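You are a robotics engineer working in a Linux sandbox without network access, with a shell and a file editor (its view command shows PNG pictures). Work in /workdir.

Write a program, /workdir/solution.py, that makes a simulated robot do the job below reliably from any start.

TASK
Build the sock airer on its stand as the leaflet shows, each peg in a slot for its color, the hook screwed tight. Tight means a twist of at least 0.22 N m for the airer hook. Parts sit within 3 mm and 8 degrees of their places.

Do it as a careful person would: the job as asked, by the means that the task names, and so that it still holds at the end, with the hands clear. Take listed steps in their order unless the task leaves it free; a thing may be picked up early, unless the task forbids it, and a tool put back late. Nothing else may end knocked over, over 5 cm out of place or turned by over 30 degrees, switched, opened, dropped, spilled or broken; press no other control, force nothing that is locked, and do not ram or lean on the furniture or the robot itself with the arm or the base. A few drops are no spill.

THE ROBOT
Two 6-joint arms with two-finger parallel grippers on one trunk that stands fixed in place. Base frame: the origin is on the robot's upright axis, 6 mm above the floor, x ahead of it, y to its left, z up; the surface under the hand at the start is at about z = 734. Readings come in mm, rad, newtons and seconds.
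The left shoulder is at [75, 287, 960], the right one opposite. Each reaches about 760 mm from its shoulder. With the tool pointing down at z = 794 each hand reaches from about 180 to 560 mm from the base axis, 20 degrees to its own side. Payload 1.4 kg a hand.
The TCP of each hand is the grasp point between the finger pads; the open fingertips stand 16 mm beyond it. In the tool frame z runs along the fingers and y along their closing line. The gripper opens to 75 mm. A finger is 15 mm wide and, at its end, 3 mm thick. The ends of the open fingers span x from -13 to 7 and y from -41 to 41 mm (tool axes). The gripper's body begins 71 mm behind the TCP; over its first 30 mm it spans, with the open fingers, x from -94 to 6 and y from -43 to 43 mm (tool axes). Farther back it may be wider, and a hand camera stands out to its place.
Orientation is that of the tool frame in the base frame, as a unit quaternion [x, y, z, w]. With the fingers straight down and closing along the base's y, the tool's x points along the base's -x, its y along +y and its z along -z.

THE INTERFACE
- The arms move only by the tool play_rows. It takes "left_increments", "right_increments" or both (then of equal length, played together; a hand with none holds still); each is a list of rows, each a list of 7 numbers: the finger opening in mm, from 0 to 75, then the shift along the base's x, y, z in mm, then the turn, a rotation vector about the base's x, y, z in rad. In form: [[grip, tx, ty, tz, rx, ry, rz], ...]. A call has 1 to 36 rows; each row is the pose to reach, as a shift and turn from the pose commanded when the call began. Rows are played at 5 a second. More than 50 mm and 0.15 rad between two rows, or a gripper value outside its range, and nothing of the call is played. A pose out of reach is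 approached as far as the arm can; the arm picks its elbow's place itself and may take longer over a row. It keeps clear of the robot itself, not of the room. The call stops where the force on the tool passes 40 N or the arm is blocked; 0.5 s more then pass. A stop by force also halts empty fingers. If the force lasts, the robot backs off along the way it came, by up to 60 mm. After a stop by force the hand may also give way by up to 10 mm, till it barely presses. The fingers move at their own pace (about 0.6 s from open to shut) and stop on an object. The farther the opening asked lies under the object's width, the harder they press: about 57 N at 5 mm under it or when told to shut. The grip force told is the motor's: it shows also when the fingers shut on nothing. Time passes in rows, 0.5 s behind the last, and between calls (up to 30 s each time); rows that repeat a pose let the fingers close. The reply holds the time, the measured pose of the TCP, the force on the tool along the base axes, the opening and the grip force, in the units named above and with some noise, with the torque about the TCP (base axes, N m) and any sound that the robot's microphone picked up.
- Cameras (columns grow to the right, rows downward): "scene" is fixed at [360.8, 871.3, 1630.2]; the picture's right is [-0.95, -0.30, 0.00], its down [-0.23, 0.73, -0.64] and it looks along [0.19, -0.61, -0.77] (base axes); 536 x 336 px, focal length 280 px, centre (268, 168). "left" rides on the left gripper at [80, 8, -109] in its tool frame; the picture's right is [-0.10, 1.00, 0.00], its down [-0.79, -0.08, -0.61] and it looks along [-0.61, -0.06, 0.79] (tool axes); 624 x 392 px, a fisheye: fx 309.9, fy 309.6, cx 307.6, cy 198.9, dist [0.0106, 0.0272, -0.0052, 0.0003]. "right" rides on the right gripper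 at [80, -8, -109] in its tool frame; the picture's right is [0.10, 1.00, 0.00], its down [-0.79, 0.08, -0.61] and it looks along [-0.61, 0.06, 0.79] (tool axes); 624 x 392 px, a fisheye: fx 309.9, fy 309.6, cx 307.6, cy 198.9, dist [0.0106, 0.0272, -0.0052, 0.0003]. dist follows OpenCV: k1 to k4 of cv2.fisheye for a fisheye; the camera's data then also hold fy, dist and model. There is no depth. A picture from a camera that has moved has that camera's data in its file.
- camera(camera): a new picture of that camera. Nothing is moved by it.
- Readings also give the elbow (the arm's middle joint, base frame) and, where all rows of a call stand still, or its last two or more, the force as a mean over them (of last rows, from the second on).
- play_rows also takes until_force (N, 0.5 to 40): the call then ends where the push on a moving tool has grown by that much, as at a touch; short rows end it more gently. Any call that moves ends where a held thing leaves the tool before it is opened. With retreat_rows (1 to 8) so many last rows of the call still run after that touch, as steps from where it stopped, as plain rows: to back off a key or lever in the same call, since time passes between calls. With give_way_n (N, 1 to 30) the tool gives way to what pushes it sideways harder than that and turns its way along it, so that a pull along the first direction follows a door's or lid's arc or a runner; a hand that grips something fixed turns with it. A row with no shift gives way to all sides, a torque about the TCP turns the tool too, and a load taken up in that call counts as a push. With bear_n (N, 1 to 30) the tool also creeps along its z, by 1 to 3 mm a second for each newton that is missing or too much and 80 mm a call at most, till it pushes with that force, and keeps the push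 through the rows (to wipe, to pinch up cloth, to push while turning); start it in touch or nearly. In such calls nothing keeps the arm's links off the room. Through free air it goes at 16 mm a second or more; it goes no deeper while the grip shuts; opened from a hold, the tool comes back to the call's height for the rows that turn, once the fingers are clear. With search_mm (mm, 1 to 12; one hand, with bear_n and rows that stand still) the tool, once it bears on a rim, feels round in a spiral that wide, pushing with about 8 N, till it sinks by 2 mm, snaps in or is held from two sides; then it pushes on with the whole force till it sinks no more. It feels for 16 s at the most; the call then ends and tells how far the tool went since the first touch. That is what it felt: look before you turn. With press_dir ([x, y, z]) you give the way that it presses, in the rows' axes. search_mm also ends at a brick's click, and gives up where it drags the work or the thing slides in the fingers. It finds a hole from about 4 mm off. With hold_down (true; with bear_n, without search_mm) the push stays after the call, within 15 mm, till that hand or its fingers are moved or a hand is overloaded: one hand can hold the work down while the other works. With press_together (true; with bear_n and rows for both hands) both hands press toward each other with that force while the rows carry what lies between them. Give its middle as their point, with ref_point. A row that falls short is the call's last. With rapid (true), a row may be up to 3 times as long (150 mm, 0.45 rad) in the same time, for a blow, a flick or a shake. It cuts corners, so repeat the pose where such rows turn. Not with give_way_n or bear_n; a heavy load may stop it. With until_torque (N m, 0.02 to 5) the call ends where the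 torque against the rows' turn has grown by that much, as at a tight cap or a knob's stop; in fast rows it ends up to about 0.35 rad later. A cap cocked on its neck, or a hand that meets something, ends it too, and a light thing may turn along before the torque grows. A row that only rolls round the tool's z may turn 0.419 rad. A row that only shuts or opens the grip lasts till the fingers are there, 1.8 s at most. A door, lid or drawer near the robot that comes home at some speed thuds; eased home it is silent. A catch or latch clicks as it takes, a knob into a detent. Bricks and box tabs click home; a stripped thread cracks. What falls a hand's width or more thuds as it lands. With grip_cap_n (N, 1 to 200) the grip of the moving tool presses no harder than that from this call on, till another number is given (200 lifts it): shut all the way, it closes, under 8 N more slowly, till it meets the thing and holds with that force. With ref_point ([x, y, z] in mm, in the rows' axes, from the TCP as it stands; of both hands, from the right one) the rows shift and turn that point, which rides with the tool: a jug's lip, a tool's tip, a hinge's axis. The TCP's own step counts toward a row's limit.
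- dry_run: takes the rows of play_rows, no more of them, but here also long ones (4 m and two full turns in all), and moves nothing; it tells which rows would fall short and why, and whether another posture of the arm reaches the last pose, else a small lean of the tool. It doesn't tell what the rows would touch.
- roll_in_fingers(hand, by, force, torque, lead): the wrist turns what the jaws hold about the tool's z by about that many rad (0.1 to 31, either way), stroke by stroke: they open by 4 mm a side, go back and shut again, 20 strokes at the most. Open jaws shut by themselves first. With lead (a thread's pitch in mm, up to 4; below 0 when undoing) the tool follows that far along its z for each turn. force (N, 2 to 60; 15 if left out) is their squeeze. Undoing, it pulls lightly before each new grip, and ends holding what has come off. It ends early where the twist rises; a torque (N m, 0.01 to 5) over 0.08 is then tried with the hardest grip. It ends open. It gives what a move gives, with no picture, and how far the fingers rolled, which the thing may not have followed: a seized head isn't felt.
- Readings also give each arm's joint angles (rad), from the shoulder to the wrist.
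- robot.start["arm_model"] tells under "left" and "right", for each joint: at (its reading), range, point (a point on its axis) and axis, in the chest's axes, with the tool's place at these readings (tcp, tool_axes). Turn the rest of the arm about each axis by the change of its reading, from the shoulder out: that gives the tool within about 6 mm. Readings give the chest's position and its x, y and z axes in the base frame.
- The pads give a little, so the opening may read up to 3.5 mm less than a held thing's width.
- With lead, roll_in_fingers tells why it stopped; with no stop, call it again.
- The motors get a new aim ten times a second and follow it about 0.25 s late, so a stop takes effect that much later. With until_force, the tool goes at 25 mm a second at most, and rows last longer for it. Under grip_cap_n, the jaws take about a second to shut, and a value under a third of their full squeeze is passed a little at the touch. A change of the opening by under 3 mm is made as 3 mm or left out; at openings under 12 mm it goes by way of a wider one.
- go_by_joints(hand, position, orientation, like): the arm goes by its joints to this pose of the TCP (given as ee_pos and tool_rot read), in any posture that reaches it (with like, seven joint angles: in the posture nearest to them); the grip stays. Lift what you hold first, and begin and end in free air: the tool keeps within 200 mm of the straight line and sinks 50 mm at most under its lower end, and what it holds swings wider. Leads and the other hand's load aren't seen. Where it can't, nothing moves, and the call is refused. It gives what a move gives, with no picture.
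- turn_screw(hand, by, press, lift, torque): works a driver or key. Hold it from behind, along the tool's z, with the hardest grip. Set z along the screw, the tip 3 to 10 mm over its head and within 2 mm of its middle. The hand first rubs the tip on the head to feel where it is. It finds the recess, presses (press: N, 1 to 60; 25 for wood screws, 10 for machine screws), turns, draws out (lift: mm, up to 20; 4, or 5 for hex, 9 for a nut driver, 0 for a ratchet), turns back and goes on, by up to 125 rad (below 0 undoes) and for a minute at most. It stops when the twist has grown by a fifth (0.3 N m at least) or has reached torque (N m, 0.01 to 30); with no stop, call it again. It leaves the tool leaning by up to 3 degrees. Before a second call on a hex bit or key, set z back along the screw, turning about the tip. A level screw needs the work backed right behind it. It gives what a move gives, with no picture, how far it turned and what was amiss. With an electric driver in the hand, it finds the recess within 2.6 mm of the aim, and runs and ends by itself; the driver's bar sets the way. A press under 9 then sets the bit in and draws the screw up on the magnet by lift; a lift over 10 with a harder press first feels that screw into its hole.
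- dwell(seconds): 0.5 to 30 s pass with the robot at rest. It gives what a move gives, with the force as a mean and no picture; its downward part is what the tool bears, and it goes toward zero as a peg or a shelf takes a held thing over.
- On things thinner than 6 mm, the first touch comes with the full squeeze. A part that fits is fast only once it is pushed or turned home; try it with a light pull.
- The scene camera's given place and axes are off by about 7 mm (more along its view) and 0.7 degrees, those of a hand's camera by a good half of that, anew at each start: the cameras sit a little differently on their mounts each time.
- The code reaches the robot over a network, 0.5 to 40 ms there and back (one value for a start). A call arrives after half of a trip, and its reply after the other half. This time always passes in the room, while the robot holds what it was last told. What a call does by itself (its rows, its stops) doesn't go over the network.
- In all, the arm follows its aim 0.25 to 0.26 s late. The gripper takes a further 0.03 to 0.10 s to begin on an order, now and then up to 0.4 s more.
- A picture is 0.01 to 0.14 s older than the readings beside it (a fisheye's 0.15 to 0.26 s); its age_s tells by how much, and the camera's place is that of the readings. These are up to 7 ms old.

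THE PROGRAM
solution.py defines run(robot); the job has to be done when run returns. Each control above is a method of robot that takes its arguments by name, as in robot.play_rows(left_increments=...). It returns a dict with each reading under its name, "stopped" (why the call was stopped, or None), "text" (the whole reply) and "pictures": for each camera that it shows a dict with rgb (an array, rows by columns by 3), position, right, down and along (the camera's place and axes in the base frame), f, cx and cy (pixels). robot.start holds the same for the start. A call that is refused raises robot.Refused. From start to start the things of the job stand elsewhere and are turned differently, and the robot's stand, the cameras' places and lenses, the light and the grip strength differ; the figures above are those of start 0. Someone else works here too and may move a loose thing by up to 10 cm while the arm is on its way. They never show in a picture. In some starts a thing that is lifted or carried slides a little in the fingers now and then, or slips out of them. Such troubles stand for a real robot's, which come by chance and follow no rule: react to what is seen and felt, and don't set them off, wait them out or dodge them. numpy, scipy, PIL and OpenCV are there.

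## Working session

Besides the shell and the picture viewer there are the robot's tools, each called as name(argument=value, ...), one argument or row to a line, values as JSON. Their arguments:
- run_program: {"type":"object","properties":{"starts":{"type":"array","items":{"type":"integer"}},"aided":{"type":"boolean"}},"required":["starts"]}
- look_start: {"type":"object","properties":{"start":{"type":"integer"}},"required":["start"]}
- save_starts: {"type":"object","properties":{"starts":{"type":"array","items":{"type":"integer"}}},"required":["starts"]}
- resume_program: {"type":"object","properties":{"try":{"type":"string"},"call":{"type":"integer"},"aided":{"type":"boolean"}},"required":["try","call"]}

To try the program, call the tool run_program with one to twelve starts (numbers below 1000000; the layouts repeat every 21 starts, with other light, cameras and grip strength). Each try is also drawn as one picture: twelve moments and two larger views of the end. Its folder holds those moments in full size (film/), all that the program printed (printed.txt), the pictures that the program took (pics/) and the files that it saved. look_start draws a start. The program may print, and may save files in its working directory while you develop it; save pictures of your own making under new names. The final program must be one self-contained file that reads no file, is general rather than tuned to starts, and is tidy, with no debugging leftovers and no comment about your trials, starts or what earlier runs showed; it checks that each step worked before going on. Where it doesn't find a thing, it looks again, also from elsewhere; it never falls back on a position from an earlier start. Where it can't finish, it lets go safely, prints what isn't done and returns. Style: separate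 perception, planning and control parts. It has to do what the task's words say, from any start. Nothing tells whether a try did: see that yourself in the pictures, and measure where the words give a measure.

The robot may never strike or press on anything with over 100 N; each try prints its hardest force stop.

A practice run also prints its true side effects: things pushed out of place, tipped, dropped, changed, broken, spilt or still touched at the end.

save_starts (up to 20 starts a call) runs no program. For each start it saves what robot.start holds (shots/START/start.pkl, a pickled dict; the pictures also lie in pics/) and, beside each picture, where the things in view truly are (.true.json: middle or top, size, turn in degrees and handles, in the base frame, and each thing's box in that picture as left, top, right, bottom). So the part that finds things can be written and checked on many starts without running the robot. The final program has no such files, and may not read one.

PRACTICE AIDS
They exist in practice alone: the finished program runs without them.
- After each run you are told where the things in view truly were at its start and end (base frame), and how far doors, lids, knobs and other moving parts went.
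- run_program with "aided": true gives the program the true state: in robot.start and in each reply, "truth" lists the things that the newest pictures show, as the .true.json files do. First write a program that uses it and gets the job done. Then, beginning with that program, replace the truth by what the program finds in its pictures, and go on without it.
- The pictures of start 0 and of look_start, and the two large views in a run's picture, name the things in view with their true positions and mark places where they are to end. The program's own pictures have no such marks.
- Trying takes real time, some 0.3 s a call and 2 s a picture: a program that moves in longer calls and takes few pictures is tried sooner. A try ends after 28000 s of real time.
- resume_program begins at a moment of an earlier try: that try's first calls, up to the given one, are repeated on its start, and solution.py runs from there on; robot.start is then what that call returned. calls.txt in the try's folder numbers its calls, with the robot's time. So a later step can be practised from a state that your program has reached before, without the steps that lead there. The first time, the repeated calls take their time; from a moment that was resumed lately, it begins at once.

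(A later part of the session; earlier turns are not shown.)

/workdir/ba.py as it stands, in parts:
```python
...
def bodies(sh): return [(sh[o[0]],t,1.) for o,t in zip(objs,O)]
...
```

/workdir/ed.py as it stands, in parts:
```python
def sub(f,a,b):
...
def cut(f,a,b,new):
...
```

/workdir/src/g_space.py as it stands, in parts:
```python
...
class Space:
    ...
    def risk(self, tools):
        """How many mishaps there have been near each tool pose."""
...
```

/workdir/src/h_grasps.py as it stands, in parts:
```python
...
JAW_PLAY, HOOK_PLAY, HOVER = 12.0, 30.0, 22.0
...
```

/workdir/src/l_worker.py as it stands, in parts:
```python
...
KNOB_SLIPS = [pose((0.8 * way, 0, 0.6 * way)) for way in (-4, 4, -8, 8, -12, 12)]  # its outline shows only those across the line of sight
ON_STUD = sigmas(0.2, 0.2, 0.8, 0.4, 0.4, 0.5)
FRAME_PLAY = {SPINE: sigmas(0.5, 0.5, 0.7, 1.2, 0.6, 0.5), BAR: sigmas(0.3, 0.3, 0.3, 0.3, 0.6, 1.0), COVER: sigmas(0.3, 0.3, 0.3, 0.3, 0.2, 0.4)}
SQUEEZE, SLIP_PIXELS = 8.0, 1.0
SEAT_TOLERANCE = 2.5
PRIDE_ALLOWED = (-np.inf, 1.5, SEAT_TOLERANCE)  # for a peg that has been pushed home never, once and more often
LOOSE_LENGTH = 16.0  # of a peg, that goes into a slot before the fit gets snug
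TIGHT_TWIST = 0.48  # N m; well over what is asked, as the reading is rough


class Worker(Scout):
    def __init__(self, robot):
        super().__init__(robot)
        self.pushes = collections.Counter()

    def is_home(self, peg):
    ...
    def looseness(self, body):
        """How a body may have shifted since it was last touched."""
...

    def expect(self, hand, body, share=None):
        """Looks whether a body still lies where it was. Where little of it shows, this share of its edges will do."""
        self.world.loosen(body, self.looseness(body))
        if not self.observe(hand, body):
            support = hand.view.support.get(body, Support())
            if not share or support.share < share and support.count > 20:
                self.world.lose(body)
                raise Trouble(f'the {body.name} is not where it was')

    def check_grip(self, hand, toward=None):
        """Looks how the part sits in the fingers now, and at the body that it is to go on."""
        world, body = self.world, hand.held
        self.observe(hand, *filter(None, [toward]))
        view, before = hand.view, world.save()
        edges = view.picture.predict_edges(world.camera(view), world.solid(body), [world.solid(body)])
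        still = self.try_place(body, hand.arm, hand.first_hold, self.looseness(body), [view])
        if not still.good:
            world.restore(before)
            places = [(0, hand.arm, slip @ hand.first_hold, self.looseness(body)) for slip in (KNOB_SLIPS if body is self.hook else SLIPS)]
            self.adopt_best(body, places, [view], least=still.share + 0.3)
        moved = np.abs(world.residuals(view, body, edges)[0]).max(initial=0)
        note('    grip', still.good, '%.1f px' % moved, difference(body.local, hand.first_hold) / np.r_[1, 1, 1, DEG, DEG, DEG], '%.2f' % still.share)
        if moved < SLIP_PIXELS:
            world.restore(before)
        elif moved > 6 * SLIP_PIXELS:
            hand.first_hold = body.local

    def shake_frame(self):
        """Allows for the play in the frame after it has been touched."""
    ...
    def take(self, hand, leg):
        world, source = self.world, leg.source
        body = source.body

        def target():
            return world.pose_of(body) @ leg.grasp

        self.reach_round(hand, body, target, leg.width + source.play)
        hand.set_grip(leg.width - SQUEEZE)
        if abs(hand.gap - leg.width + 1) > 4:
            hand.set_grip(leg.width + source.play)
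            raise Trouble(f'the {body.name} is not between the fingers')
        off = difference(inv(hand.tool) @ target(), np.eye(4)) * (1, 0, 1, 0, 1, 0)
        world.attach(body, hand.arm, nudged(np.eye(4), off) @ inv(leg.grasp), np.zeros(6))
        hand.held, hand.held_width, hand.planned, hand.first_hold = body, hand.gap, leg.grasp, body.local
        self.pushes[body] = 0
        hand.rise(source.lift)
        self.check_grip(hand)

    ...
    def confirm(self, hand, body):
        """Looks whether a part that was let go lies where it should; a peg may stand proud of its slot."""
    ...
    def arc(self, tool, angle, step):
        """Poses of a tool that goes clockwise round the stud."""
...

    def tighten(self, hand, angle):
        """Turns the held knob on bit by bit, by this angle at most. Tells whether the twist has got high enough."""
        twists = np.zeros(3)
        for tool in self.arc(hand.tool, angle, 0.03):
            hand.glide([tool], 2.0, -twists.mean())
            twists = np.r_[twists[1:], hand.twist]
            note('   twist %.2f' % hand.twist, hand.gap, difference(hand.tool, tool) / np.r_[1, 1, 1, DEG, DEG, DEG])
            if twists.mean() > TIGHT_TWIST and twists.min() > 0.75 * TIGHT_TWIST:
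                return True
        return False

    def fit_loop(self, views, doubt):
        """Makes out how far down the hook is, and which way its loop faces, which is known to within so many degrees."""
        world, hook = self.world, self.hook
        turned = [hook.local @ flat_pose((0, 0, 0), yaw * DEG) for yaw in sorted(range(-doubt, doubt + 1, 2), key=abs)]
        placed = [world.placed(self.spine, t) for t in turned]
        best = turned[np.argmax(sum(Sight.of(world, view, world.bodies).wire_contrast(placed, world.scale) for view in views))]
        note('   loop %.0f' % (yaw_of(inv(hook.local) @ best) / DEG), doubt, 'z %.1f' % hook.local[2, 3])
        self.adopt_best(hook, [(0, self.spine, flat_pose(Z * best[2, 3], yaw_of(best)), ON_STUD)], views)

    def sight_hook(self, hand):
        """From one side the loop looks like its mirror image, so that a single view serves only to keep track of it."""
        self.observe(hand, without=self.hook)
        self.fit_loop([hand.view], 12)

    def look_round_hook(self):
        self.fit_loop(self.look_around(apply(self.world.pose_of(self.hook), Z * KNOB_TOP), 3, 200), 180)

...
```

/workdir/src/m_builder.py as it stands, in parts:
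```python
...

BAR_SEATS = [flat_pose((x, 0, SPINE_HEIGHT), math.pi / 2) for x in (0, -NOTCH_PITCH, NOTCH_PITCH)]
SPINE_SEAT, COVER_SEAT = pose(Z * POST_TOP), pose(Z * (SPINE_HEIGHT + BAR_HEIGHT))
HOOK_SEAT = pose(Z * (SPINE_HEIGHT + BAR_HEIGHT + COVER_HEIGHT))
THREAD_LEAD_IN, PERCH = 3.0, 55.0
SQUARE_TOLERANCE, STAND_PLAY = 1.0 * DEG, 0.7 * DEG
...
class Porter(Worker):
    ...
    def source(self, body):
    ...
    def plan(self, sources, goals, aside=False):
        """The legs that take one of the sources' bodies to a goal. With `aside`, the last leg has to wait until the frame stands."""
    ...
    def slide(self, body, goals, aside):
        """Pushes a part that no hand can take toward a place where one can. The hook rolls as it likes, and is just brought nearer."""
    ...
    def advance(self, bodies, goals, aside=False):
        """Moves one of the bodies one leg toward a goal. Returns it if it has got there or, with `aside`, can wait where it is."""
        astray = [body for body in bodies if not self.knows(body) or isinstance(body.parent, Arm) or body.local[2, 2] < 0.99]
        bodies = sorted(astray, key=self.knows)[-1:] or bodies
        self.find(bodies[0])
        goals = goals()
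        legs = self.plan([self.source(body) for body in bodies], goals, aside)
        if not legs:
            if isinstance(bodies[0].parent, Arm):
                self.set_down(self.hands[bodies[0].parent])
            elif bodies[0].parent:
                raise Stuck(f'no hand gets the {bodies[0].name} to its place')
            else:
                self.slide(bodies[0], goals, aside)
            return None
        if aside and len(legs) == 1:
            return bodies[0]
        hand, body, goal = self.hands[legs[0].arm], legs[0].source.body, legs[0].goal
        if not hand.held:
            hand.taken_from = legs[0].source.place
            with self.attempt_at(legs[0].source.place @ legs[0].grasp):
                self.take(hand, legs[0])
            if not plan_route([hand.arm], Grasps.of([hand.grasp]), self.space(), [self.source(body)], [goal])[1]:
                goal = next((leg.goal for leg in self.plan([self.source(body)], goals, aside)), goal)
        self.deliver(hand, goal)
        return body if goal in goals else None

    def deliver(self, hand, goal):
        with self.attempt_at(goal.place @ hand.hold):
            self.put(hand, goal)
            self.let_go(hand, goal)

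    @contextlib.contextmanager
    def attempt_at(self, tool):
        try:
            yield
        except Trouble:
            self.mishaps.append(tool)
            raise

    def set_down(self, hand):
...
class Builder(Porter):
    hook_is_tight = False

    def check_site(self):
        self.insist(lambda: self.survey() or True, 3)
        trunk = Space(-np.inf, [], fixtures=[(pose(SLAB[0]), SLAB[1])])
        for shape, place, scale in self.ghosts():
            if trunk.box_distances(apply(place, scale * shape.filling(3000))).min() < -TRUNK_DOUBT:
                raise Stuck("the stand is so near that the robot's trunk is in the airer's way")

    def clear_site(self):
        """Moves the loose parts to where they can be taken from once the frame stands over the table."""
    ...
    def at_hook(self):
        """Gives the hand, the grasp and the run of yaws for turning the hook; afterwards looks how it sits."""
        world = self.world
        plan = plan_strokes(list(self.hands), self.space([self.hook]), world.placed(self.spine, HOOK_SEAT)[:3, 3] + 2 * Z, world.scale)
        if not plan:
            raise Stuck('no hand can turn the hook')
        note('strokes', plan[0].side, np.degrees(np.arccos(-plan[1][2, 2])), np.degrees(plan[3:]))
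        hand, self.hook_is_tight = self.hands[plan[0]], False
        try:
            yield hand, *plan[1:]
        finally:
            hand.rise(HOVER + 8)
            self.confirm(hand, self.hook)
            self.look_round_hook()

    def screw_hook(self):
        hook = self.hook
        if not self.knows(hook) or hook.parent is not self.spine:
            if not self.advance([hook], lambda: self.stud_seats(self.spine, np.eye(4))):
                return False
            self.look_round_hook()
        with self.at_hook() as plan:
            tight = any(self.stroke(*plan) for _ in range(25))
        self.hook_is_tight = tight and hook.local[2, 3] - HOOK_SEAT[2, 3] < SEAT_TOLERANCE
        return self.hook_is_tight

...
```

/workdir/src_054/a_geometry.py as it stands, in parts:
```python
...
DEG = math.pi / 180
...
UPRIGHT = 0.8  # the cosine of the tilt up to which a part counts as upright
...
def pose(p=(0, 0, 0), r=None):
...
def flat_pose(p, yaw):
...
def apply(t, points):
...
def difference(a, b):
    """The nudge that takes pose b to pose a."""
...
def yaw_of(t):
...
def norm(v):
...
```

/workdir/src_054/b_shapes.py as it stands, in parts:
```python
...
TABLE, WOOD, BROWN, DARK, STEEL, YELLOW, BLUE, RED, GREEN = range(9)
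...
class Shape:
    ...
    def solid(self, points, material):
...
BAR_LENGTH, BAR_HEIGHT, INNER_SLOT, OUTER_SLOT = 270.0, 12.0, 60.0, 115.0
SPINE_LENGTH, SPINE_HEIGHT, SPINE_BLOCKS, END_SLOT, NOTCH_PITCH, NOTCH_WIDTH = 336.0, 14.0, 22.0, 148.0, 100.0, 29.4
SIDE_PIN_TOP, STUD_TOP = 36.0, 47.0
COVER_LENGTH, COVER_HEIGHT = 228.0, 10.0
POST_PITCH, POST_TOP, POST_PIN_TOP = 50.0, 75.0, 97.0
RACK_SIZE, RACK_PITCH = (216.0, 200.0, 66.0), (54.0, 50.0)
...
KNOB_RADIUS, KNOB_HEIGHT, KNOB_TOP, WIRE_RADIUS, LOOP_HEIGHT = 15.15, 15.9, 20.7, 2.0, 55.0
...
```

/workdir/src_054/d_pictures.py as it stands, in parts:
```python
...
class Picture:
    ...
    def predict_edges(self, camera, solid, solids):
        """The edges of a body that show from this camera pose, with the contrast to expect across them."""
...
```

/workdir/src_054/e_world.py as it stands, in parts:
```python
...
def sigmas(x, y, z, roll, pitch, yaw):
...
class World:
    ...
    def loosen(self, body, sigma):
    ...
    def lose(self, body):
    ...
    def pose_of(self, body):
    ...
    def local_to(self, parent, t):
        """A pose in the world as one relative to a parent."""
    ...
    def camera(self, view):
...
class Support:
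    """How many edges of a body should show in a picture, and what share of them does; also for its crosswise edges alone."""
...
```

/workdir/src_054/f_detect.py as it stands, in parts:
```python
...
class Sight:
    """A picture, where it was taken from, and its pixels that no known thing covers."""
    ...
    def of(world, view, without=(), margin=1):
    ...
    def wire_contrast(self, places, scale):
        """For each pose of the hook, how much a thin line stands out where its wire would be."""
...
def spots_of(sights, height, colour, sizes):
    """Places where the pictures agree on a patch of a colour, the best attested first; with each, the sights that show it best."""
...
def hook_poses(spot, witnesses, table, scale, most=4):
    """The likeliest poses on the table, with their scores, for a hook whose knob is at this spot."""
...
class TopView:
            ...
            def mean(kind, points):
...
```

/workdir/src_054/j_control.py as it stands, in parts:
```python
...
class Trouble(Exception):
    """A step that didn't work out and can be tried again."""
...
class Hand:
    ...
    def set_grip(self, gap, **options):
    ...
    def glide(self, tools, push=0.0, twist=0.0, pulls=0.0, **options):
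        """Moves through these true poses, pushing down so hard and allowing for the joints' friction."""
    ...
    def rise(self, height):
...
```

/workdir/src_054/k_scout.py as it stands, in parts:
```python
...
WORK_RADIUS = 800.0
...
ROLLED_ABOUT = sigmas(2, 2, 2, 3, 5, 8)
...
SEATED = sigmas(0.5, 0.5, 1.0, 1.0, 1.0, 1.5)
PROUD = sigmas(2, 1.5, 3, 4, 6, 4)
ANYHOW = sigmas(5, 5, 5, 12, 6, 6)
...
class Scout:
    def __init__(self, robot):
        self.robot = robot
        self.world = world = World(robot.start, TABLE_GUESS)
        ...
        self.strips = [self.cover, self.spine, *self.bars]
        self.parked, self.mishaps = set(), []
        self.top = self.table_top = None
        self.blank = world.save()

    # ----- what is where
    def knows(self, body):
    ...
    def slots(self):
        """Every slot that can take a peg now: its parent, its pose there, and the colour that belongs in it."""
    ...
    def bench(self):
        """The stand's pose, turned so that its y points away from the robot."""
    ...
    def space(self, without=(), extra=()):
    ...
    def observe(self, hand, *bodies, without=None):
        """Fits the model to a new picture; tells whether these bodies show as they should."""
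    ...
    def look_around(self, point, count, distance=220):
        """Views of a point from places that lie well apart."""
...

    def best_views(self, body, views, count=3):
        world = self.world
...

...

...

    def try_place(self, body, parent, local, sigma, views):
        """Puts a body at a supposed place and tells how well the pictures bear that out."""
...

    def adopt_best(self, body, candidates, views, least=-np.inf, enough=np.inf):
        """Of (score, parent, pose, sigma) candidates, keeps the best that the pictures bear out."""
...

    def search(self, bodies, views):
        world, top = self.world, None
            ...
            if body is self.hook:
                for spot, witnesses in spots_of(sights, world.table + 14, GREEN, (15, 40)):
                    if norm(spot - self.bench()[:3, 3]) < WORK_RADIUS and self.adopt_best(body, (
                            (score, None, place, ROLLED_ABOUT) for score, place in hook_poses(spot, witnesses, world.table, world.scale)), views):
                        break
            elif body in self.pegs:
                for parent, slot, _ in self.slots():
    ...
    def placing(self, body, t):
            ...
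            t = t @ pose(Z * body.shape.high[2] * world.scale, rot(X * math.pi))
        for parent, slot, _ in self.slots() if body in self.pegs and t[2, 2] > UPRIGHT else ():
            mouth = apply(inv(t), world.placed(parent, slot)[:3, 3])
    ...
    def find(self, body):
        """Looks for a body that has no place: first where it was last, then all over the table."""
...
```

View /workdir/v/m.png

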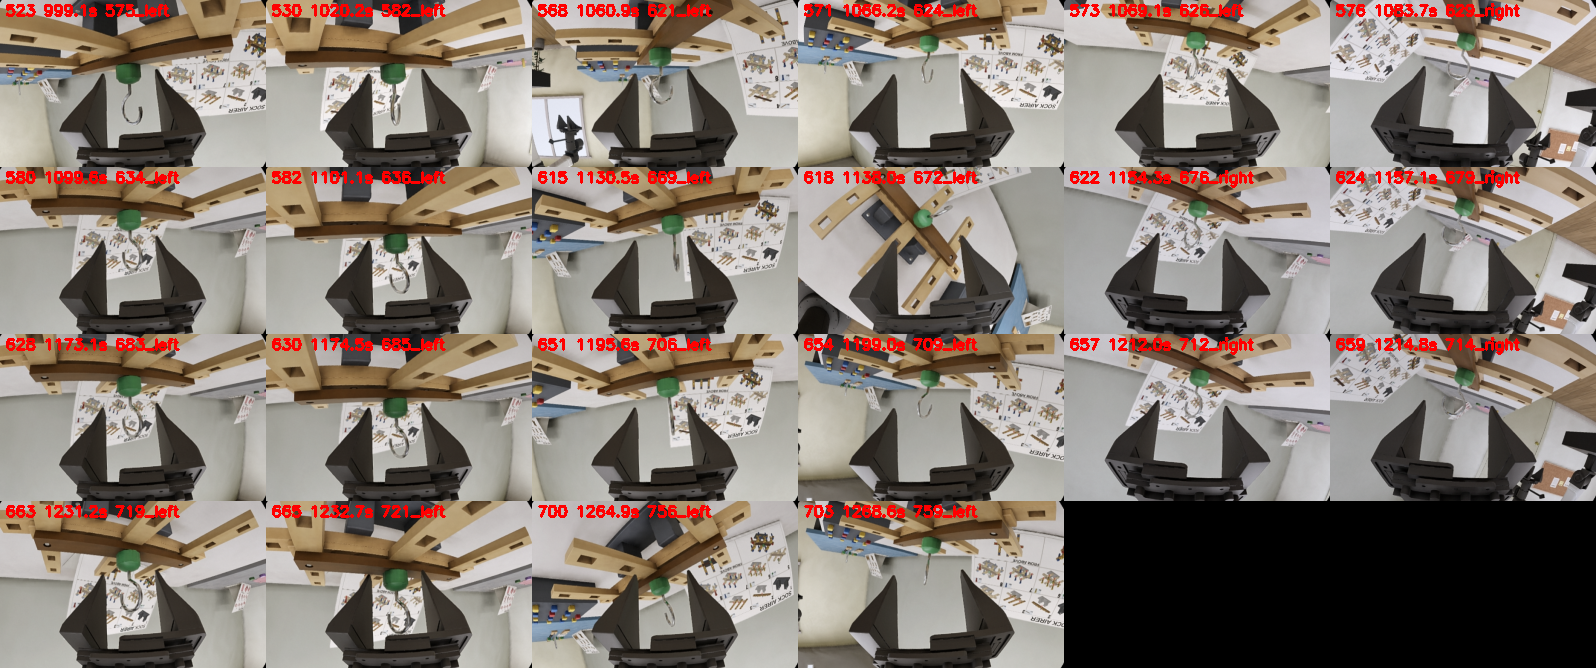

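```bash
cd /workdir && python3 - <<'EOF'
from ed import *
# hidden parts
cut('l', "    def expect(self", "    def check_grip", '''    def expect(self, hand, body, share=None):
        """Looks whether a body still lies where it was, unless it is hidden. Where little of it shows, this share of its edges will do."""
        self.world.loosen(body, self.looseness(body))
        if not self.observe(hand, body) and self.edge_count(hand.view, body) > FEW_EDGES:
            support = hand.view.support.get(body, Support())
            if not share or support.share < share and support.count > 20:
                self.world.lose(body)
                raise Trouble(f'the {body.name} is not where it was')

''')
sub('l', """            hand.set_grip(leg.width + source.play)
            raise Trouble(f'the {body.name} is not between""", """            hand.set_grip(leg.width + source.play)
            hand.rise(HOVER + 8)
            world.lose(body)
            raise Trouble(f'the {body.name} is not between""")
sub('l', "SQUEEZE, SLIP_PIXELS = 8.0, 1.0\n", "SQUEEZE, SLIP_PIXELS, FEW_EDGES = 8.0, 1.0, 10\n")
cut('k', "    def best_views(self", "    def try_place", '''    def edge_count(self, view, body):
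        world = self.world
        return len(view.picture.predict_edges(world.camera(view), world.solid(body), [world.solid(other) for other in world.bodies]).point)

    def best_views(self, body, views, count=3):
        def worth(view):
            away = (self.world.camera(view) - self.world.pose_of(body))[:3, 3]
            return self.edge_count(view, body) * away[2] / norm(away) ** 2

        return sorted(views, key=worth)[::-1][:count]

''')
# hook on the stud
sub('k', "    def search(self, bodies, views):", '''    def find_on_stud(self, views, doubt=180):
        """Looks whether the hook is on the stud, how far down, and which way its loop faces, which is known to within so many degrees."""
        world, hook = self.world, self.hook
        height = np.clip(hook.local[2, 3], HOOK_SEAT[2, 3], STUD_TOP)
        yaws = yaw_of(hook.local) + np.array(sorted(range(-doubt, doubt + 1, 2), key=abs)) * DEG
        placed = [world.placed(self.spine, flat_pose(Z * height, yaw)) for yaw in yaws]
        yaw = yaws[np.argmax(sum(Sight.of(world, view, world.bodies).wire_contrast(placed, world.scale) for view in views))]
        note('   loop %.0f' % ((yaw - yaws[0]) / DEG), doubt, 'z %.1f' % hook.local[2, 3])
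        heights = [height, *np.linspace(HOOK_SEAT[2, 3], STUD_TOP, 5)]
        return self.adopt_best(hook, [(0, self.spine, flat_pose(Z * z, yaw), ON_STUD) for z in heights], views, enough=0.75)

    def find_on_table(self, sights, views):
        world = self.world
        for spot, witnesses in spots_of(sights, world.table + 14, GREEN, (15, 40)):
            if norm(spot - self.bench()[:3, 3]) < WORK_RADIUS:
                found = hook_poses(spot, witnesses, world.table, world.scale)
                if self.adopt_best(self.hook, ((score, None, place, ROLLED_ABOUT) for score, place in found), views):
                    return

    def search(self, bodies, views):''')
cut('k', """                for spot, witnesses in spots_of(sights, world.table + 14, GREEN, (15, 40)):
                    if norm(spot - self.bench()[:3, 3]) < WORK_RADIUS and""", "            elif body in self.pegs:", """                if not (self.cover.parent and self.find_on_stud(views)):
                    self.find_on_table(sights, views)
""")
sub('k', """        for parent, slot, _ in self.slots() if body in self.pegs and t[2, 2] > UPRIGHT else ():""",
"""        if body is self.hook and self.cover.parent and norm((world.local_to(self.spine, t) - HOOK_SEAT)[:3, 3]) < KNOB_RADIUS:
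            return self.spine, flat_pose(Z * world.local_to(self.spine, t)[2, 3], yaw_of(world.local_to(self.spine, t))), ON_STUD
        for parent, slot, _ in self.slots() if body in self.pegs and t[2, 2] > UPRIGHT else ():""")
sub('l', "ON_STUD = sigmas(0.2, 0.2, 0.8, 0.4, 0.4, 0.5)\n", "")
sub('k', "PROUD = sigmas(", "ON_STUD = sigmas(0.2, 0.2, 0.8, 0.4, 0.4, 0.5)\nPROUD = sigmas(")
cut('m', "BAR_SEATS = [", "THREAD_LEAD_IN, PERCH", "")
sub('b', "COVER_LENGTH, COVER_HEIGHT = 228.0, 10.0\n", """COVER_LENGTH, COVER_HEIGHT = 228.0, 10.0
""")
cut('l', "    def tighten(self", "    @contextlib.contextmanager", '''    def tighten(self, hand, angle):
        """Turns the held knob on bit by bit, by this angle at most. Tells whether the twist has got high enough."""
        twists, wanted = np.zeros(3), TIGHT_TWISTS[min(self.knob_slips, len(TIGHT_TWISTS) - 1)]
        for tool in self.arc(hand.tool, angle, 0.03):
            astray = (hand.tool - tool)[:3, 3] * (1, 1, 0)
            if norm(astray) > 8:
                self.knob_slips += 1
                raise Trouble('the twist works the knob out of the fingers')
            hand.glide([tool], 2.0, -twists.mean(), -HOLDING_STIFFNESS * astray)
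            twists = np.r_[twists[1:], hand.twist]
            note('   twist %.2f' % hand.twist, hand.gap, difference(hand.tool, tool) / np.r_[1, 1, 1, DEG, DEG, DEG])
            if twists.mean() > wanted and twists.min() > 0.75 * wanted:
                return True
        return False

    def sight_hook(self, hand):
        """From one side the loop looks like its mirror image, so that a single view serves only to keep track of it."""
        self.observe(hand, without=self.hook)
        self.find_on_stud([hand.view], 12)

    def look_round_hook(self):
        self.shake_frame()
        if not self.find_on_stud(self.look_around(apply(self.world.pose_of(self.hook), Z * KNOB_TOP), 3, 200)):
            self.world.lose(self.hook)
            raise Trouble('the hook does not show on the stud')

''')
sub('l', "TIGHT_TWIST = 0.48  # N m; well over what is asked, as the reading is rough\n",
 "TIGHT_TWISTS = (0.48, 0.45, 0.42)  # N m, less after the knob has slipped; well over what is asked, as the reading is rough\nHOLDING_STIFFNESS = 0.8  # N per mm\n")
sub('l', "        self.pushes = collections.Counter()\n", "        self.pushes, self.knob_slips = collections.Counter(), 0\n")
sub('m', """            self.confirm(hand, self.hook)
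            self.look_round_hook()""", """            self.look_round_hook()""")
sub('m', """        hook = self.hook
        if not self.knows(hook) or hook.parent is not self.spine:""", """        hook = self.hook
        self.find(hook)
        if hook.parent is not self.spine:""")
sub('m', """        if aside and len(legs) == 1:
            return bodies[0]
""", """        if aside and len(legs) == 1:
            return bodies[0]
        if not legs[0].source.parent and self.space().risk(legs[0].source.place @ legs[0].grasp) > 2:
            with contextlib.suppress(Stuck):
                return self.slide(legs[0].source.body, goals, aside)
""")
EOF
sed -n 88,104p src/b_shapes.py; grep -n "def wire_contrast" -A22 src/f_detect.py; grep -n "def hook_poses" -A32 src/f_detect.py
```

```text
        self.material, self.edges = np.array(self.material), np.array(self.edges, float).reshape(-1, 14)
        return self


STRIP_WIDTH, SLOT, PIN_RADIUS = 28.0, (18.0, 12.2), 4.0
BAR_LENGTH, BAR_HEIGHT, INNER_SLOT, OUTER_SLOT = 270.0, 12.0, 60.0, 115.0
SPINE_LENGTH, SPINE_HEIGHT, SPINE_BLOCKS, END_SLOT, NOTCH_PITCH, NOTCH_WIDTH = 336.0, 14.0, 22.0, 148.0, 100.0, 29.4
SIDE_PIN_TOP, STUD_TOP = 36.0, 47.0
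COVER_LENGTH, COVER_HEIGHT = 228.0, 10.0
POST_PITCH, POST_TOP, POST_PIN_TOP = 50.0, 75.0, 97.0
RACK_SIZE, RACK_PITCH = (216.0, 200.0, 66.0), (54.0, 50.0)
RACK_PEGS = ((YELLOW, BLUE, YELLOW, BLUE), (BLUE, RED, BLUE, YELLOW), (YELLOW, BLUE, YELLOW, BLUE), (None, None, RED, YELLOW))
CAP, PEG_NECK, PEG_REACH = (22.0, 16.0, 14.0), 13.7, 61.0
KNOB_RADIUS, KNOB_HEIGHT, KNOB_TOP, WIRE_RADIUS, LOOP_HEIGHT = 15.15, 15.9, 20.7, 2.0, 55.0
WIRE = np.array([(0, 0, 22), (0, 0, 33)] + [(16 * math.cos(a), 0, LOOP_HEIGHT + 16 * math.sin(a)) for a in np.linspace(-35, 190, 8) * DEG])


130:    def wire_contrast(self, places, scale):
131-        """For each pose of the hook, how much a thin line stands out where its wire would be."""
132-        wire = scale * np.concatenate([np.linspace(a, b, 3, endpoint=False) for a, b in zip(WIRE[:-1], WIRE[1:])])
133-        points = np.array([apply(t, wire) for t in places])
134-        across = unit(np.cross(np.gradient(points, axis=1), points - self.camera[:3, 3]))
135-        left, a, b, c, right = (self.picture.sample(self.picture.features, self.pixels(points + d * across))
136-                                for d in (-4.5, -1.1, 0, 1.1, 4.5))
137-        contrast = np.mean([np.minimum(*(np.linalg.norm(v - side, axis=-1) for side in (left, right))) for v in (a, b, c)], 0)
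138-        contrast = np.clip(contrast - 0.7 * np.linalg.norm(left - right, axis=-1), 0, 0.1)
139-        return (np.sqrt(contrast) * self.shows(points)).mean(1)
140-
141-    def hole_contrast(self, places, scale):
142-        """For each pose of the hook, whether the knob's hole shows dark where it should."""
143-        points = np.array([apply(t, scale * np.r_[ring(2, 0, 6), ring(9, 0, 6)]) for t in places])
144-        lightness = self.picture.sample(self.picture.features, self.pixels(points))[..., 0]
145-        facing = np.array([t[:3, 2] @ unit(t[:3, 3] - self.camera[:3, 3]) for t in places])
146-        darkness = np.median(lightness[:, 6:], axis=1) - lightness[:, :6].min(1)
147-        return np.clip(darkness - 0.12, -0.12, 0.12) * np.clip(3 * facing - 0.6, 0, 1)
148-
149-
150-def resting(shape, scale, r, xy):
151-    """The pose on the table with this attitude and with the first piece's middle over xy."""
152-    points = scale * np.vstack(shape.pieces) @ r.T
190:def hook_poses(spot, witnesses, table, scale, most=4):
191-    """The likeliest poses on the table, with their scores, for a hook whose knob is at this spot."""
192-    attitudes = [np.eye(3)] + [lying(HOOK, roll * DEG) for roll in (-110, -70, 70, 110)]
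193-    places = [resting(HOOK, scale, rot(Z * yaw * DEG) @ r, spot[:2]) for r in attitudes for yaw in range(0, 360, 6)]
194-    scores = 0
195-    for sight, place in witnesses:
196-        raised = [shifted(t, np.r_[(place - spot)[:2], table]) for t in places]
197-        scores += (sight.likeness([(HOOK, t, scale) for t in raised], GREEN) + 2 * sight.wire_contrast(raised, scale)
198-                   + sight.hole_contrast(raised, scale))
199-    axes = np.array(places)[:, :3, 2]
200-    for _ in range(most):
201-        k = scores.argmax()
202-        yield scores[k] / len(witnesses), places[k]
203-        scores[axes @ axes[k] > 0.85] = -np.inf
204-
205-
206-class TopView:
207-    """What the pictures show on a level plane, as maps of each material."""
208-
209-    CELL = 2.5
210-
211-    def __init__(self, sights, height, low=(-350, -750), high=(1000, 1200)):
212-        self.corner = np.array(low, float)
213-        self.size = np.ceil((high - self.corner) / self.CELL).astype(int)
214-        self.xy = self.corner + self.CELL * np.dstack(np.indices(self.size))
215-        points = np.dstack([self.xy, np.full(self.size, height)]).astype(np.float32)
216-        self.weight = np.zeros(self.size, np.float32)
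217-        totals = dict.fromkeys((TABLE, WOOD, BROWN, DARK, GREEN), 0)
218-        for sight in sights:
219-            picture, camera, usable = sight.picture, sight.camera, sight.usable
220-            seen = apply(inv(camera), points).astype(np.float32)
221-            uv = picture.lens.project(seen).astype(np.float32)
222-            distance = np.linalg.norm(seen, axis=-1)
```

```bash
cd /workdir && grep -n "class Body" -A16 src/e_world.py && python3 - <<'EOF'
from ed import *
sub('b', """in np.linspace(-35, 190, 8) * DEG])
""", """in np.linspace(-35, 190, 8) * DEG])

# Where the parts belong: the spine on the stand, the others on the spine.
SPINE_SEAT = pose(Z * POST_TOP)
BAR_SEATS = [flat_pose((x, 0, SPINE_HEIGHT), math.pi / 2) for x in (0, -NOTCH_PITCH, NOTCH_PITCH)]
COVER_SEAT, HOOK_SEAT = (pose(Z * (SPINE_HEIGHT + BAR_HEIGHT + height)) for height in (0, COVER_HEIGHT))
""")
cut('k', "        if body is self.hook and self.cover.parent and norm((world.local_to", "        for parent, slot, _ in self.slots() if body in self.pegs and t[2, 2]",
"""        if body is self.hook and self.hook_is_threaded:
            local = world.local_to(self.spine, t)
            if norm((local - HOOK_SEAT)[:3, 3]) < KNOB_RADIUS:
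                return self.spine, flat_pose(Z * local[2, 3], yaw_of(local)), ON_STUD
""")
sub('k', "        self.top = self.table_top = None\n", "        self.top = self.table_top = None\n        self.hook_is_threaded = self.hook_is_tight = False\n")
sub('m', "    hook_is_tight = False\n\n", "")
sub('m', "        hand, self.hook_is_tight = self.hands[plan[0]], False\n", "        hand, self.hook_is_threaded, self.hook_is_tight = self.hands[plan[0]], True, False\n")
EOF
python3 mk.py && python3 lint.py | head -5 && python3 -c "import solution"; cat sol_full.py exp.py | head -40
```

```text
14:class Body:
15-    """A thing whose pose is kept relative to its parent: the table (None), another body or an arm."""
16-    name: str
17-    shape: Shape
18-    block: slice
19-    parent: object = None
20-    local: np.ndarray = None
21-    sigma: np.ndarray = None
22-    last_place: np.ndarray = None
23-
24-    @property
25-    def root(self):
26-        return self.parent.root if isinstance(self.parent, Body) else self
27-
28-
29-@dataclass
30-class Posture:
3217 lines
unused top ['run']
stored only attrs set()
undefined []
long []
286 # The arm: kinematics as read, and the errors that lie between reading and truth.
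import sys
sys.path.insert(0,'/workdir')
from exp import *
import traceback
def run(robot):
    J,rob=begin(robot,Builder);verbose(rob);A.print=lambda *a:(log('PRINT',rob.calls,*a),print(rob.calls,*a))
    B=A.Builder;A.Builder=lambda r:(setattr(A,"Builder",B),J)[1]
    try: A.run(rob)
    except Exception: log(traceback.format_exc());raise
    finally: checkpoint(J,rob,'end')
import sys
sys.path.insert(0,'/workdir')
from harness import *
globals().update({k:v for k,v in A.__dict__.items() if not k.startswith('_') and k!='run'})
U=np.r_[1,1,1,DEG,DEG,DEG]
def verbose(rob):
    play=Hand.play
    def play2(h,aims,**k):
        t=h.reply['time_s'];r=play(h,aims,**k);log('   play',rob.calls,len(aims),'%.1fs'%(h.reply['time_s']-t),'tool',h.tool[:3,3],'f',h.exerted,'tw %.2f/%.2f'%(h.twist,-h.reply[h.side+'_ft_torque'][2]),'F',np.array(h.reply[h.side+'_ft_force']),'gap',h.gap,k or '',r or '');return r
    Hand.play=play2
```

```bash
cd /workdir && grep -n "local is None\|local is not None" src/*.py; python3 - <<'EOF'
from ed import *
sub('e', "    local: np.ndarray = None\n", "    local: np.ndarray = field(default_factory=pose)\n")
EOF
grep -n "^def pose(" -A5 src/a_geometry.py; cp sol_full.py solution.py; df -h /workdir | tail -1; du -sh runs
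```

```text
46:def pose(p=(0, 0, 0), r=None):
47-    t = np.eye(4)
48-    t[:3, 3] = p
49-    if r is not None:
50-        t[:3, :3] = r
51-    return t
/dev/vda        252G   31G   51G  38% /
29G	runs
```

run_program(
  starts=[1003,1005,1021,1006,1007,1008],
)

```text
start 1003: the program ran to its end; ended at 2784 s after 1561 calls; force stops 0; side effects: none; picture: runs/056_start1003/film.png
truly, at the start (base frame, mm): airer spine middle [576.0, 228.0, 768.0], turned 175.0 degrees; cross bar middle [632.0, 325.0, 751.0], turned -6.0 degrees; cross bar middle [596.0, 403.0, 751.0], turned -2.0 degrees; cross bar middle [624.0, 557.0, 751.0], turned -17.0 degrees; cover strip middle [643.0, -210.0, 751.0], turned -99.0 degrees; red hanging peg middle [546.0, -296.0, 787.0], turned -95.0 degrees; red hanging peg middle [455.0, -236.0, 787.0], turned -95.0 degrees; yellow hanging peg middle [412.0, -180.0, 787.0], turned -95.0 degrees; yellow hanging peg middle [402.0, -283.0, 787.0], turned -95.0 degrees; yellow hanging peg middle [445.0, -339.0, 787.0], turned -95.0 degrees; yellow hanging peg middle [507.0, -188.0, 787.0], turned -95.0 degrees; yellow hanging peg middle [498.0, -292.0, 787.0], turned -95.0 degrees; yellow hanging peg middle [541.0, -348.0, 787.0], turned -95.0 degrees; blue hanging peg middle [407.0, -231.0, 787.0], turned -95.0 degrees; blue hanging peg middle [397.0, -335.0, 787.0], turned -95.0 degrees; blue hanging peg middle [459.0, -184.0, 787.0], turned -95.0 degrees
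truly, at the end (base frame, mm): airer spine middle [586.0, 52.0, 840.0], turned -95.0 degrees; cross bar middle [586.0, 52.0, 837.0], turned -6.0 degrees; cross bar middle [594.0, 148.0, 837.0], turned -5.0 degrees; cross bar middle [578.0, -44.0, 837.0], turned -5.0 degrees; cover strip middle [585.0, 53.0, 848.0], turned -95.0 degrees; red hanging peg middle [574.0, -89.0, 810.0], turned -95.0 degrees; red hanging peg middle [598.0, 194.0, 810.0], turned -94.0 degrees; yellow hanging peg middle [652.0, 143.0, 821.0], turned 175.0 degrees; yellow hanging peg middle [644.0, 46.0, 821.0], turned -7.0 degrees; yellow hanging peg middle [536.0, 154.0, 821.0], turned -5.0 degrees; yellow hanging peg middle [529.0, 58.0, 821.0], turned 173.0 degrees; yellow hanging peg middle [636.0, -49.0, 821.0], turned 175.0 degrees; yellow hanging peg middle [520.0, -39.0, 821.0], turned -5.0 degrees; blue hanging peg middle [696.0, 41.0, 821.0], turned -6.0 degrees; blue hanging peg middle [704.0, 138.0, 821.0], turned 175.0 degrees; blue hanging peg middle [477.0, 63.0, 821.0], turned 174.0 degrees
67 Done: looking round
240 Done: clearing the site
309 Done: the spine on the stand
412 Done: the cross bars
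443 Done: the cover strip
693 Done: the hook screwed tight
1017 Done: the yellow pegs
1359 Done: the blue pegs
1475 Done: the red pegs
1490 Done: every peg seen in its slot
1560 Done: the cross bars set square

start 1005: the program ran to its end; ended at 2007 s after 1095 calls; force stops 0; side effects: none; picture: runs/056_start1005/film.png
truly, at the start (base frame, mm): airer spine middle [475.0, 361.0, 768.0], turned -1.0 degrees; cross bar middle [475.0, 407.0, 750.0], turned -2.0 degrees; cross bar middle [509.0, 489.0, 750.0], turned -15.0 degrees; cross bar middle [496.0, 239.0, 750.0], turned 23.0 degrees; cover strip middle [591.0, 26.0, 749.0], turned -88.0 degrees; red hanging peg middle [467.0, -242.0, 788.0], turned -92.0 degrees; red hanging peg middle [367.0, -184.0, 788.0], turned -92.0 degrees; yellow hanging peg middle [319.0, -127.0, 788.0], turned -92.0 degrees; yellow hanging peg middle [315.0, -237.0, 788.0], turned -92.0 degrees; yellow hanging peg middle [363.0, -293.0, 788.0], turned -92.0 degrees; yellow hanging peg middle [420.0, -131.0, 788.0], turned -92.0 degrees; yellow hanging peg middle [416.0, -240.0, 788.0], turned -92.0 degrees; yellow hanging peg middle [465.0, -297.0, 788.0], turned -92.0 degrees; blue hanging peg middle [317.0, -182.0, 788.0], turned -92.0 degrees; blue hanging peg middle [313.0, -291.0, 788.0], turned -92.0 degrees; blue hanging peg middle [369.0, -129.0, 788.0], turned -92.0 degrees
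truly, at the end (base frame, mm): airer spine middle [484.0, 110.0, 844.0], turned -93.0 degrees; cross bar middle [484.0, 110.0, 840.0], turned -3.0 degrees; cross bar middle [489.0, 212.0, 840.0], turned -3.0 degrees; cross bar middle [479.0, 9.0, 840.0], turned -2.0 degrees; cover strip middle [483.0, 110.0, 851.0], turned -93.0 degrees; red hanging peg middle [477.0, -39.0, 811.0], turned -93.0 degrees; red hanging peg middle [490.0, 260.0, 811.0], turned -92.0 degrees; yellow hanging peg middle [545.0, 107.0, 823.0], turned -3.0 degrees; yellow hanging peg middle [541.0, 7.0, 823.0], turned -1.0 degrees; yellow hanging peg middle [418.0, 10.0, 823.0], turned -2.0 degrees; yellow hanging peg middle [550.0, 208.0, 824.0], turned -3.0 degrees; yellow hanging peg middle [424.0, 113.0, 823.0], turned 179.0 degrees; yellow hanging peg middle [428.0, 215.0, 823.0], turned 177.0 degrees; blue hanging peg middle [600.0, 105.0, 823.0], turned -3.0 degrees; blue hanging peg middle [368.0, 117.0, 823.0], turned 179.0 degrees; blue hanging peg middle [605.0, 205.0, 823.0], turned -3.0 degrees
67 Done: looking round
151 Done: clearing the site
183 Done: the spine on the stand
277 Done: the cross bars
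315 Done: the cover strip
495 Done: the hook screwed tight
739 Done: the yellow pegs
984 Done: the blue pegs
1057 Done: the red pegs
1072 Done: every peg seen in its slot
1094 Done: the cross bars set square

start 1021: the program ran to its end; ended at 2437 s after 1431 calls; force stops 0; side effects: none; picture: runs/056_start1021/film.png
truly, at the start (base frame, mm): airer spine middle [567.0, 216.0, 753.0], turned 14.0 degrees; cross bar middle [539.0, 317.0, 736.0], turned -8.0 degrees; cross bar middle [568.0, 385.0, 736.0], turned -2.0 degrees; cross bar middle [514.0, 457.0, 736.0], turned -170.0 degrees; cover strip middle [429.0, 39.0, 735.0], turned 65.0 degrees; red hanging peg middle [547.0, -322.0, 771.0], turned -92.0 degrees; red hanging peg middle [454.0, -267.0, 771.0], turned -92.0 degrees; yellow hanging peg middle [409.0, -214.0, 771.0], turned -92.0 degrees; yellow hanging peg middle [404.0, -316.0, 771.0], turned -92.0 degrees; yellow hanging peg middle [450.0, -369.0, 771.0], turned -92.0 degrees; yellow hanging peg middle [503.0, -218.0, 771.0], turned -92.0 degrees; yellow hanging peg middle [499.0, -320.0, 771.0], turned -92.0 degrees; yellow hanging peg middle [544.0, -373.0, 771.0], turned -92.0 degrees; blue hanging peg middle [407.0, -265.0, 771.0], turned -92.0 degrees; blue hanging peg middle [402.0, -367.0, 771.0], turned -92.0 degrees; blue hanging peg middle [456.0, -216.0, 771.0], turned -92.0 degrees
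truly, at the end (base frame, mm): airer spine middle [570.0, 28.0, 824.0], turned 87.0 degrees; cross bar middle [565.0, -66.0, 821.0], turned -2.0 degrees; cross bar middle [574.0, 123.0, 821.0], turned -2.0 degrees; cross bar middle [570.0, 28.0, 821.0], turned 177.0 degrees; cover strip middle [569.0, 29.0, 831.0], turned 87.0 degrees; red hanging peg middle [577.0, 168.0, 794.0], turned 87.0 degrees; red hanging peg middle [563.0, -111.0, 794.0], turned -92.0 degrees; yellow hanging peg middle [622.0, -69.0, 805.0], turned 178.0 degrees; yellow hanging peg middle [631.0, 121.0, 805.0], turned -2.0 degrees; yellow hanging peg middle [518.0, 124.0, 805.0], turned -2.0 degrees; yellow hanging peg middle [513.0, 31.0, 805.0], turned 176.0 degrees; yellow hanging peg middle [627.0, 24.0, 805.0], turned -3.0 degrees; yellow hanging peg middle [508.0, -65.0, 805.0], turned -2.0 degrees; blue hanging peg middle [679.0, 22.0, 805.0], turned -3.0 degrees; blue hanging peg middle [683.0, 119.0, 805.0], turned 178.0 degrees; blue hanging peg middle [456.0, -63.0, 805.0], turned -1.0 degrees
69 Done: looking round
159 Done: clearing the site
191 Done: the spine on the stand
287 Done: the cross bars
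315 Done: the cover strip
475 Trying again: the twist works the knob out of the fingers
631 Done: the hook screwed tight
913 Done: the yellow pegs
1265 Done: the blue pegs
1371 Done: the red pegs
1383 Done: every peg seen in its slot
1430 Done: the cross bars set square

start 1006: the program ran to its end; ended at 2268 s after 1221 calls; force stops 0; side effects: none; picture: runs/056_start1006/film.png
truly, at the start (base frame, mm): airer spine middle [526.0, 247.0, 767.0], turned -8.0 degrees; cross bar middle [509.0, 332.0, 749.0], turned 5.0 degrees; cross bar middle [565.0, 166.0, 749.0], turned 178.0 degrees; cross bar middle [509.0, 486.0, 749.0], turned -18.0 degrees; cover strip middle [655.0, -293.0, 748.0], turned 169.0 degrees; red hanging peg middle [491.0, -335.0, 787.0], turned -93.0 degrees; red hanging peg middle [392.0, -275.0, 787.0], turned -93.0 degrees; yellow hanging peg middle [343.0, -217.0, 787.0], turned -93.0 degrees; yellow hanging peg middle [338.0, -328.0, 787.0], turned -93.0 degrees; yellow hanging peg middle [386.0, -386.0, 787.0], turned -93.0 degrees; yellow hanging peg middle [445.0, -222.0, 787.0], turned -93.0 degrees; yellow hanging peg middle [440.0, -333.0, 787.0], turned -93.0 degrees; yellow hanging peg middle [489.0, -391.0, 787.0], turned -93.0 degrees; blue hanging peg middle [340.0, -273.0, 787.0], turned -93.0 degrees; blue hanging peg middle [335.0, -383.0, 787.0], turned -93.0 degrees; blue hanging peg middle [394.0, -220.0, 787.0], turned -93.0 degrees
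truly, at the end (base frame, mm): airer spine middle [511.0, 17.0, 844.0], turned -93.0 degrees; cross bar middle [512.0, 16.0, 840.0], turned -4.0 degrees; cross bar middle [517.0, 119.0, 840.0], turned 177.0 degrees; cross bar middle [505.0, -86.0, 840.0], turned -4.0 degrees; cover strip middle [511.0, 17.0, 852.0], turned -93.0 degrees; red hanging peg middle [520.0, 168.0, 811.0], turned -93.0 degrees; red hanging peg middle [503.0, -134.0, 811.0], turned 87.0 degrees; yellow hanging peg middle [579.0, 116.0, 823.0], turned -3.0 degrees; yellow hanging peg middle [567.0, -90.0, 823.0], turned -4.0 degrees; yellow hanging peg middle [455.0, 121.0, 823.0], turned -3.0 degrees; yellow hanging peg middle [573.0, 12.0, 824.0], turned -4.0 degrees; yellow hanging peg middle [444.0, -82.0, 823.0], turned -5.0 degrees; yellow hanging peg middle [450.0, 21.0, 823.0], turned -5.0 degrees; blue hanging peg middle [629.0, 9.0, 824.0], turned -4.0 degrees; blue hanging peg middle [634.0, 114.0, 823.0], turned 178.0 degrees; blue hanging peg middle [388.0, -79.0, 823.0], turned 175.0 degrees
66 Done: looking round
125 Done: clearing the site
127 Trying again: the spine is not where it was
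168 Done: the spine on the stand
239 Trying again: the cross bar slipped out of the fingers
278 Done: the cross bars
308 Done: the cover strip
519 Done: the hook screwed tight
745 Done: the yellow pegs
1056 Done: the blue pegs
1163 Done: the red pegs
1201 Done: every peg seen in its slot
1220 Done: the cross bars set square

start 1007: the program ran to its end; ended at 2028 s after 1149 calls; force stops 0; side effects: none; picture: runs/056_start1007/film.png
truly, at the start (base frame, mm): airer spine middle [468.0, 291.0, 772.0], turned -179.0 degrees; cross bar middle [575.0, 362.0, 756.0], turned -2.0 degrees; cross bar middle [525.0, 454.0, 756.0], turned -8.0 degrees; cross bar middle [589.0, 532.0, 756.0], turned 166.0 degrees; cover strip middle [575.0, -134.0, 755.0], turned 111.0 degrees; red hanging peg middle [413.0, -277.0, 791.0], turned -96.0 degrees; red hanging peg middle [323.0, -216.0, 791.0], turned -96.0 degrees; yellow hanging peg middle [281.0, -160.0, 791.0], turned -96.0 degrees; yellow hanging peg middle [271.0, -263.0, 791.0], turned -96.0 degrees; yellow hanging peg middle [313.0, -319.0, 791.0], turned -96.0 degrees; yellow hanging peg middle [375.0, -170.0, 791.0], turned -96.0 degrees; yellow hanging peg middle [365.0, -272.0, 791.0], turned -96.0 degrees; yellow hanging peg middle [408.0, -328.0, 791.0], turned -96.0 degrees; blue hanging peg middle [276.0, -212.0, 791.0], turned -96.0 degrees; blue hanging peg middle [266.0, -314.0, 791.0], turned -96.0 degrees; blue hanging peg middle [328.0, -165.0, 791.0], turned -96.0 degrees
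truly, at the end (base frame, mm): airer spine middle [455.0, 71.0, 844.0], turned 85.0 degrees; cross bar middle [464.0, 166.0, 840.0], turned -5.0 degrees; cross bar middle [455.0, 71.0, 840.0], turned -6.0 degrees; cross bar middle [448.0, -24.0, 840.0], turned 175.0 degrees; cover strip middle [456.0, 72.0, 851.0], turned 85.0 degrees; red hanging peg middle [443.0, -69.0, 813.0], turned 84.0 degrees; red hanging peg middle [468.0, 211.0, 813.0], turned -95.0 degrees; yellow hanging peg middle [512.0, 65.0, 825.0], turned -6.0 degrees; yellow hanging peg middle [390.0, -19.0, 825.0], turned 175.0 degrees; yellow hanging peg middle [398.0, 77.0, 825.0], turned 174.0 degrees; yellow hanging peg middle [522.0, 162.0, 825.0], turned -5.0 degrees; yellow hanging peg middle [407.0, 171.0, 824.0], turned -5.0 degrees; yellow hanging peg middle [504.0, -29.0, 824.0], turned 175.0 degrees; blue hanging peg middle [339.0, -14.0, 824.0], turned -6.0 degrees; blue hanging peg middle [354.0, 176.0, 825.0], turned -5.0 degrees; blue hanging peg middle [564.0, 59.0, 824.0], turned -6.0 degrees
65 Done: looking round
138 Done: clearing the site
175 Done: the spine on the stand
272 Done: the cross bars
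306 Done: the cover strip
505 Done: the hook screwed tight
723 Done: the yellow pegs
950 Done: the blue pegs
1025 Done: the red pegs
1040 Done: every peg seen in its slot
1148 Done: the cross bars set square

start 1008: the program ran to its end; ended at 2380 s after 1336 calls; force stops 0; side effects: none; picture: runs/056_start1008/film.png
truly, at the start (base frame, mm): airer spine middle [574.0, 265.0, 758.0], turned -25.0 degrees; cross bar middle [584.0, 619.0, 740.0], turned -18.0 degrees; cross bar middle [648.0, 400.0, 740.0], turned 9.0 degrees; cross bar middle [593.0, 510.0, 740.0], turned 5.0 degrees; cover strip middle [648.0, 19.0, 739.0], turned -120.0 degrees; red hanging peg middle [539.0, -239.0, 777.0], turned -96.0 degrees; red hanging peg middle [446.0, -176.0, 777.0], turned -96.0 degrees; yellow hanging peg middle [402.0, -117.0, 777.0], turned -96.0 degrees; yellow hanging peg middle [391.0, -224.0, 777.0], turned -96.0 degrees; yellow hanging peg middle [435.0, -282.0, 777.0], turned -96.0 degrees; yellow hanging peg middle [501.0, -127.0, 777.0], turned -96.0 degrees; yellow hanging peg middle [490.0, -234.0, 777.0], turned -96.0 degrees; yellow hanging peg middle [533.0, -293.0, 777.0], turned -96.0 degrees; blue hanging peg middle [396.0, -170.0, 777.0], turned -96.0 degrees; blue hanging peg middle [385.0, -277.0, 777.0], turned -96.0 degrees; blue hanging peg middle [451.0, -122.0, 777.0], turned -96.0 degrees
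truly, at the end (base frame, mm): airer spine middle [581.0, 111.0, 832.0], turned 83.0 degrees; cross bar middle [569.0, 12.0, 829.0], turned -6.0 degrees; cross bar middle [592.0, 210.0, 829.0], turned -6.0 degrees; cross bar middle [581.0, 110.0, 829.0], turned -7.0 degrees; cover strip middle [581.0, 111.0, 840.0], turned -97.0 degrees; red hanging peg middle [564.0, -35.0, 801.0], turned -95.0 degrees; red hanging peg middle [598.0, 257.0, 800.0], turned -96.0 degrees; yellow hanging peg middle [640.0, 104.0, 812.0], turned -7.0 degrees; yellow hanging peg middle [652.0, 203.0, 812.0], turned -6.0 degrees; yellow hanging peg middle [522.0, 117.0, 812.0], turned 175.0 degrees; yellow hanging peg middle [533.0, 217.0, 812.0], turned -7.0 degrees; yellow hanging peg middle [628.0, 6.0, 812.0], turned 174.0 degrees; yellow hanging peg middle [510.0, 17.0, 812.0], turned 175.0 degrees; blue hanging peg middle [695.0, 98.0, 812.0], turned -7.0 degrees; blue hanging peg middle [706.0, 199.0, 812.0], turned -6.0 degrees; blue hanging peg middle [468.0, 124.0, 812.0], turned -7.0 degrees
66 Done: looking round
107 Trying again: the cover strip is not where it was
148 Done: clearing the site
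204 Done: the spine on the stand
307 Done: the cross bars
332 Done: the cover strip
584 Done: the hook screwed tight
889 Done: the yellow pegs
1214 Done: the blue pegs
1285 Done: the red pegs
1300 Done: every peg seen in its slot
1335 Done: the cross bars set square
```

```bash
cd /workdir && cp -r src src_056 && python3 t102.py 056 | grep -v PRINT | cut -c1-200; for f in runs/056*/log.txt; do echo "$(basename $(dirname $f)) BAD:$(grep -c BAD $f) loop: $(grep -E "^ +loop" $f | awk '{if($3==180) printf "%s/%s ", $2, $NF}') askew: $(grep -E '^askew' $f | awk '{printf "%s ", $2}')"; done | cut -c1-260
```

```text
== 056_start1003
  tw 17 35 33 37 39 49 52 51 gap 26.7 26.7 off [2 2 3 0 0 1]
== 056_start1005
  tw 8 19 14 13 13 15 31 24 22 25 28 43 33 47 58 46 gap 28.5 27.5 off [1 1 1 1 0 1]
== 056_start1006
  tw 22 19 36 34 34 38 45 54 51 gap 28.6 28.6 off [1 1 2 0 0 0]
== 056_start1007
  tw 9 13 16 20 27 26 31 36 45 38 47 46 47 52 gap 26.0 26.2 off [2 1 0 0 0 1]
== 056_start1008
  tw 17 30 19 24 23 32 53 14 62 24 22 54 47 62 gap 28.9 28.9 off [1 1 1 0 1 1]
== 056_start1021
  tw -2 6 2 13 -1 2 5 2 5 6 2 3 gap 19.5 19.5 off [ 9 25  7  3  2  4]
  tw 7 20 33 15 22 29 24 27 28 28 39 29 42 50 55 gap 27.1 26.1 off [2 3 2 0 1 2]
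056_start1003 BAD:24 loop: -2/43.1 -6/36.3  askew: -0.29 -0.57 -1.45 -1.68 -1.58 
056_start1005 BAD:11 loop: 170/42.4 -172/36.1  askew: -0.61 1.23 0.70 -0.70 
056_start1006 BAD:17 loop: -4/43.0 2/36.3  askew: -0.37 1.85 0.60 -0.61 
056_start1007 BAD:10 loop: 10/43.6 28/36.2  askew: -1.34 -1.27 -1.37 -1.80 -0.27 -1.19 -0.52 
056_start1008 BAD:14 loop: -2/44.6 6/36.4  askew: -0.14 1.18 0.78 2.89 0.76 
056_start1021 BAD:13 loop: 42/43.7 30/40.8 -16/36.7  askew: 2.28 1.00 -0.93 1.89 0.89 
```

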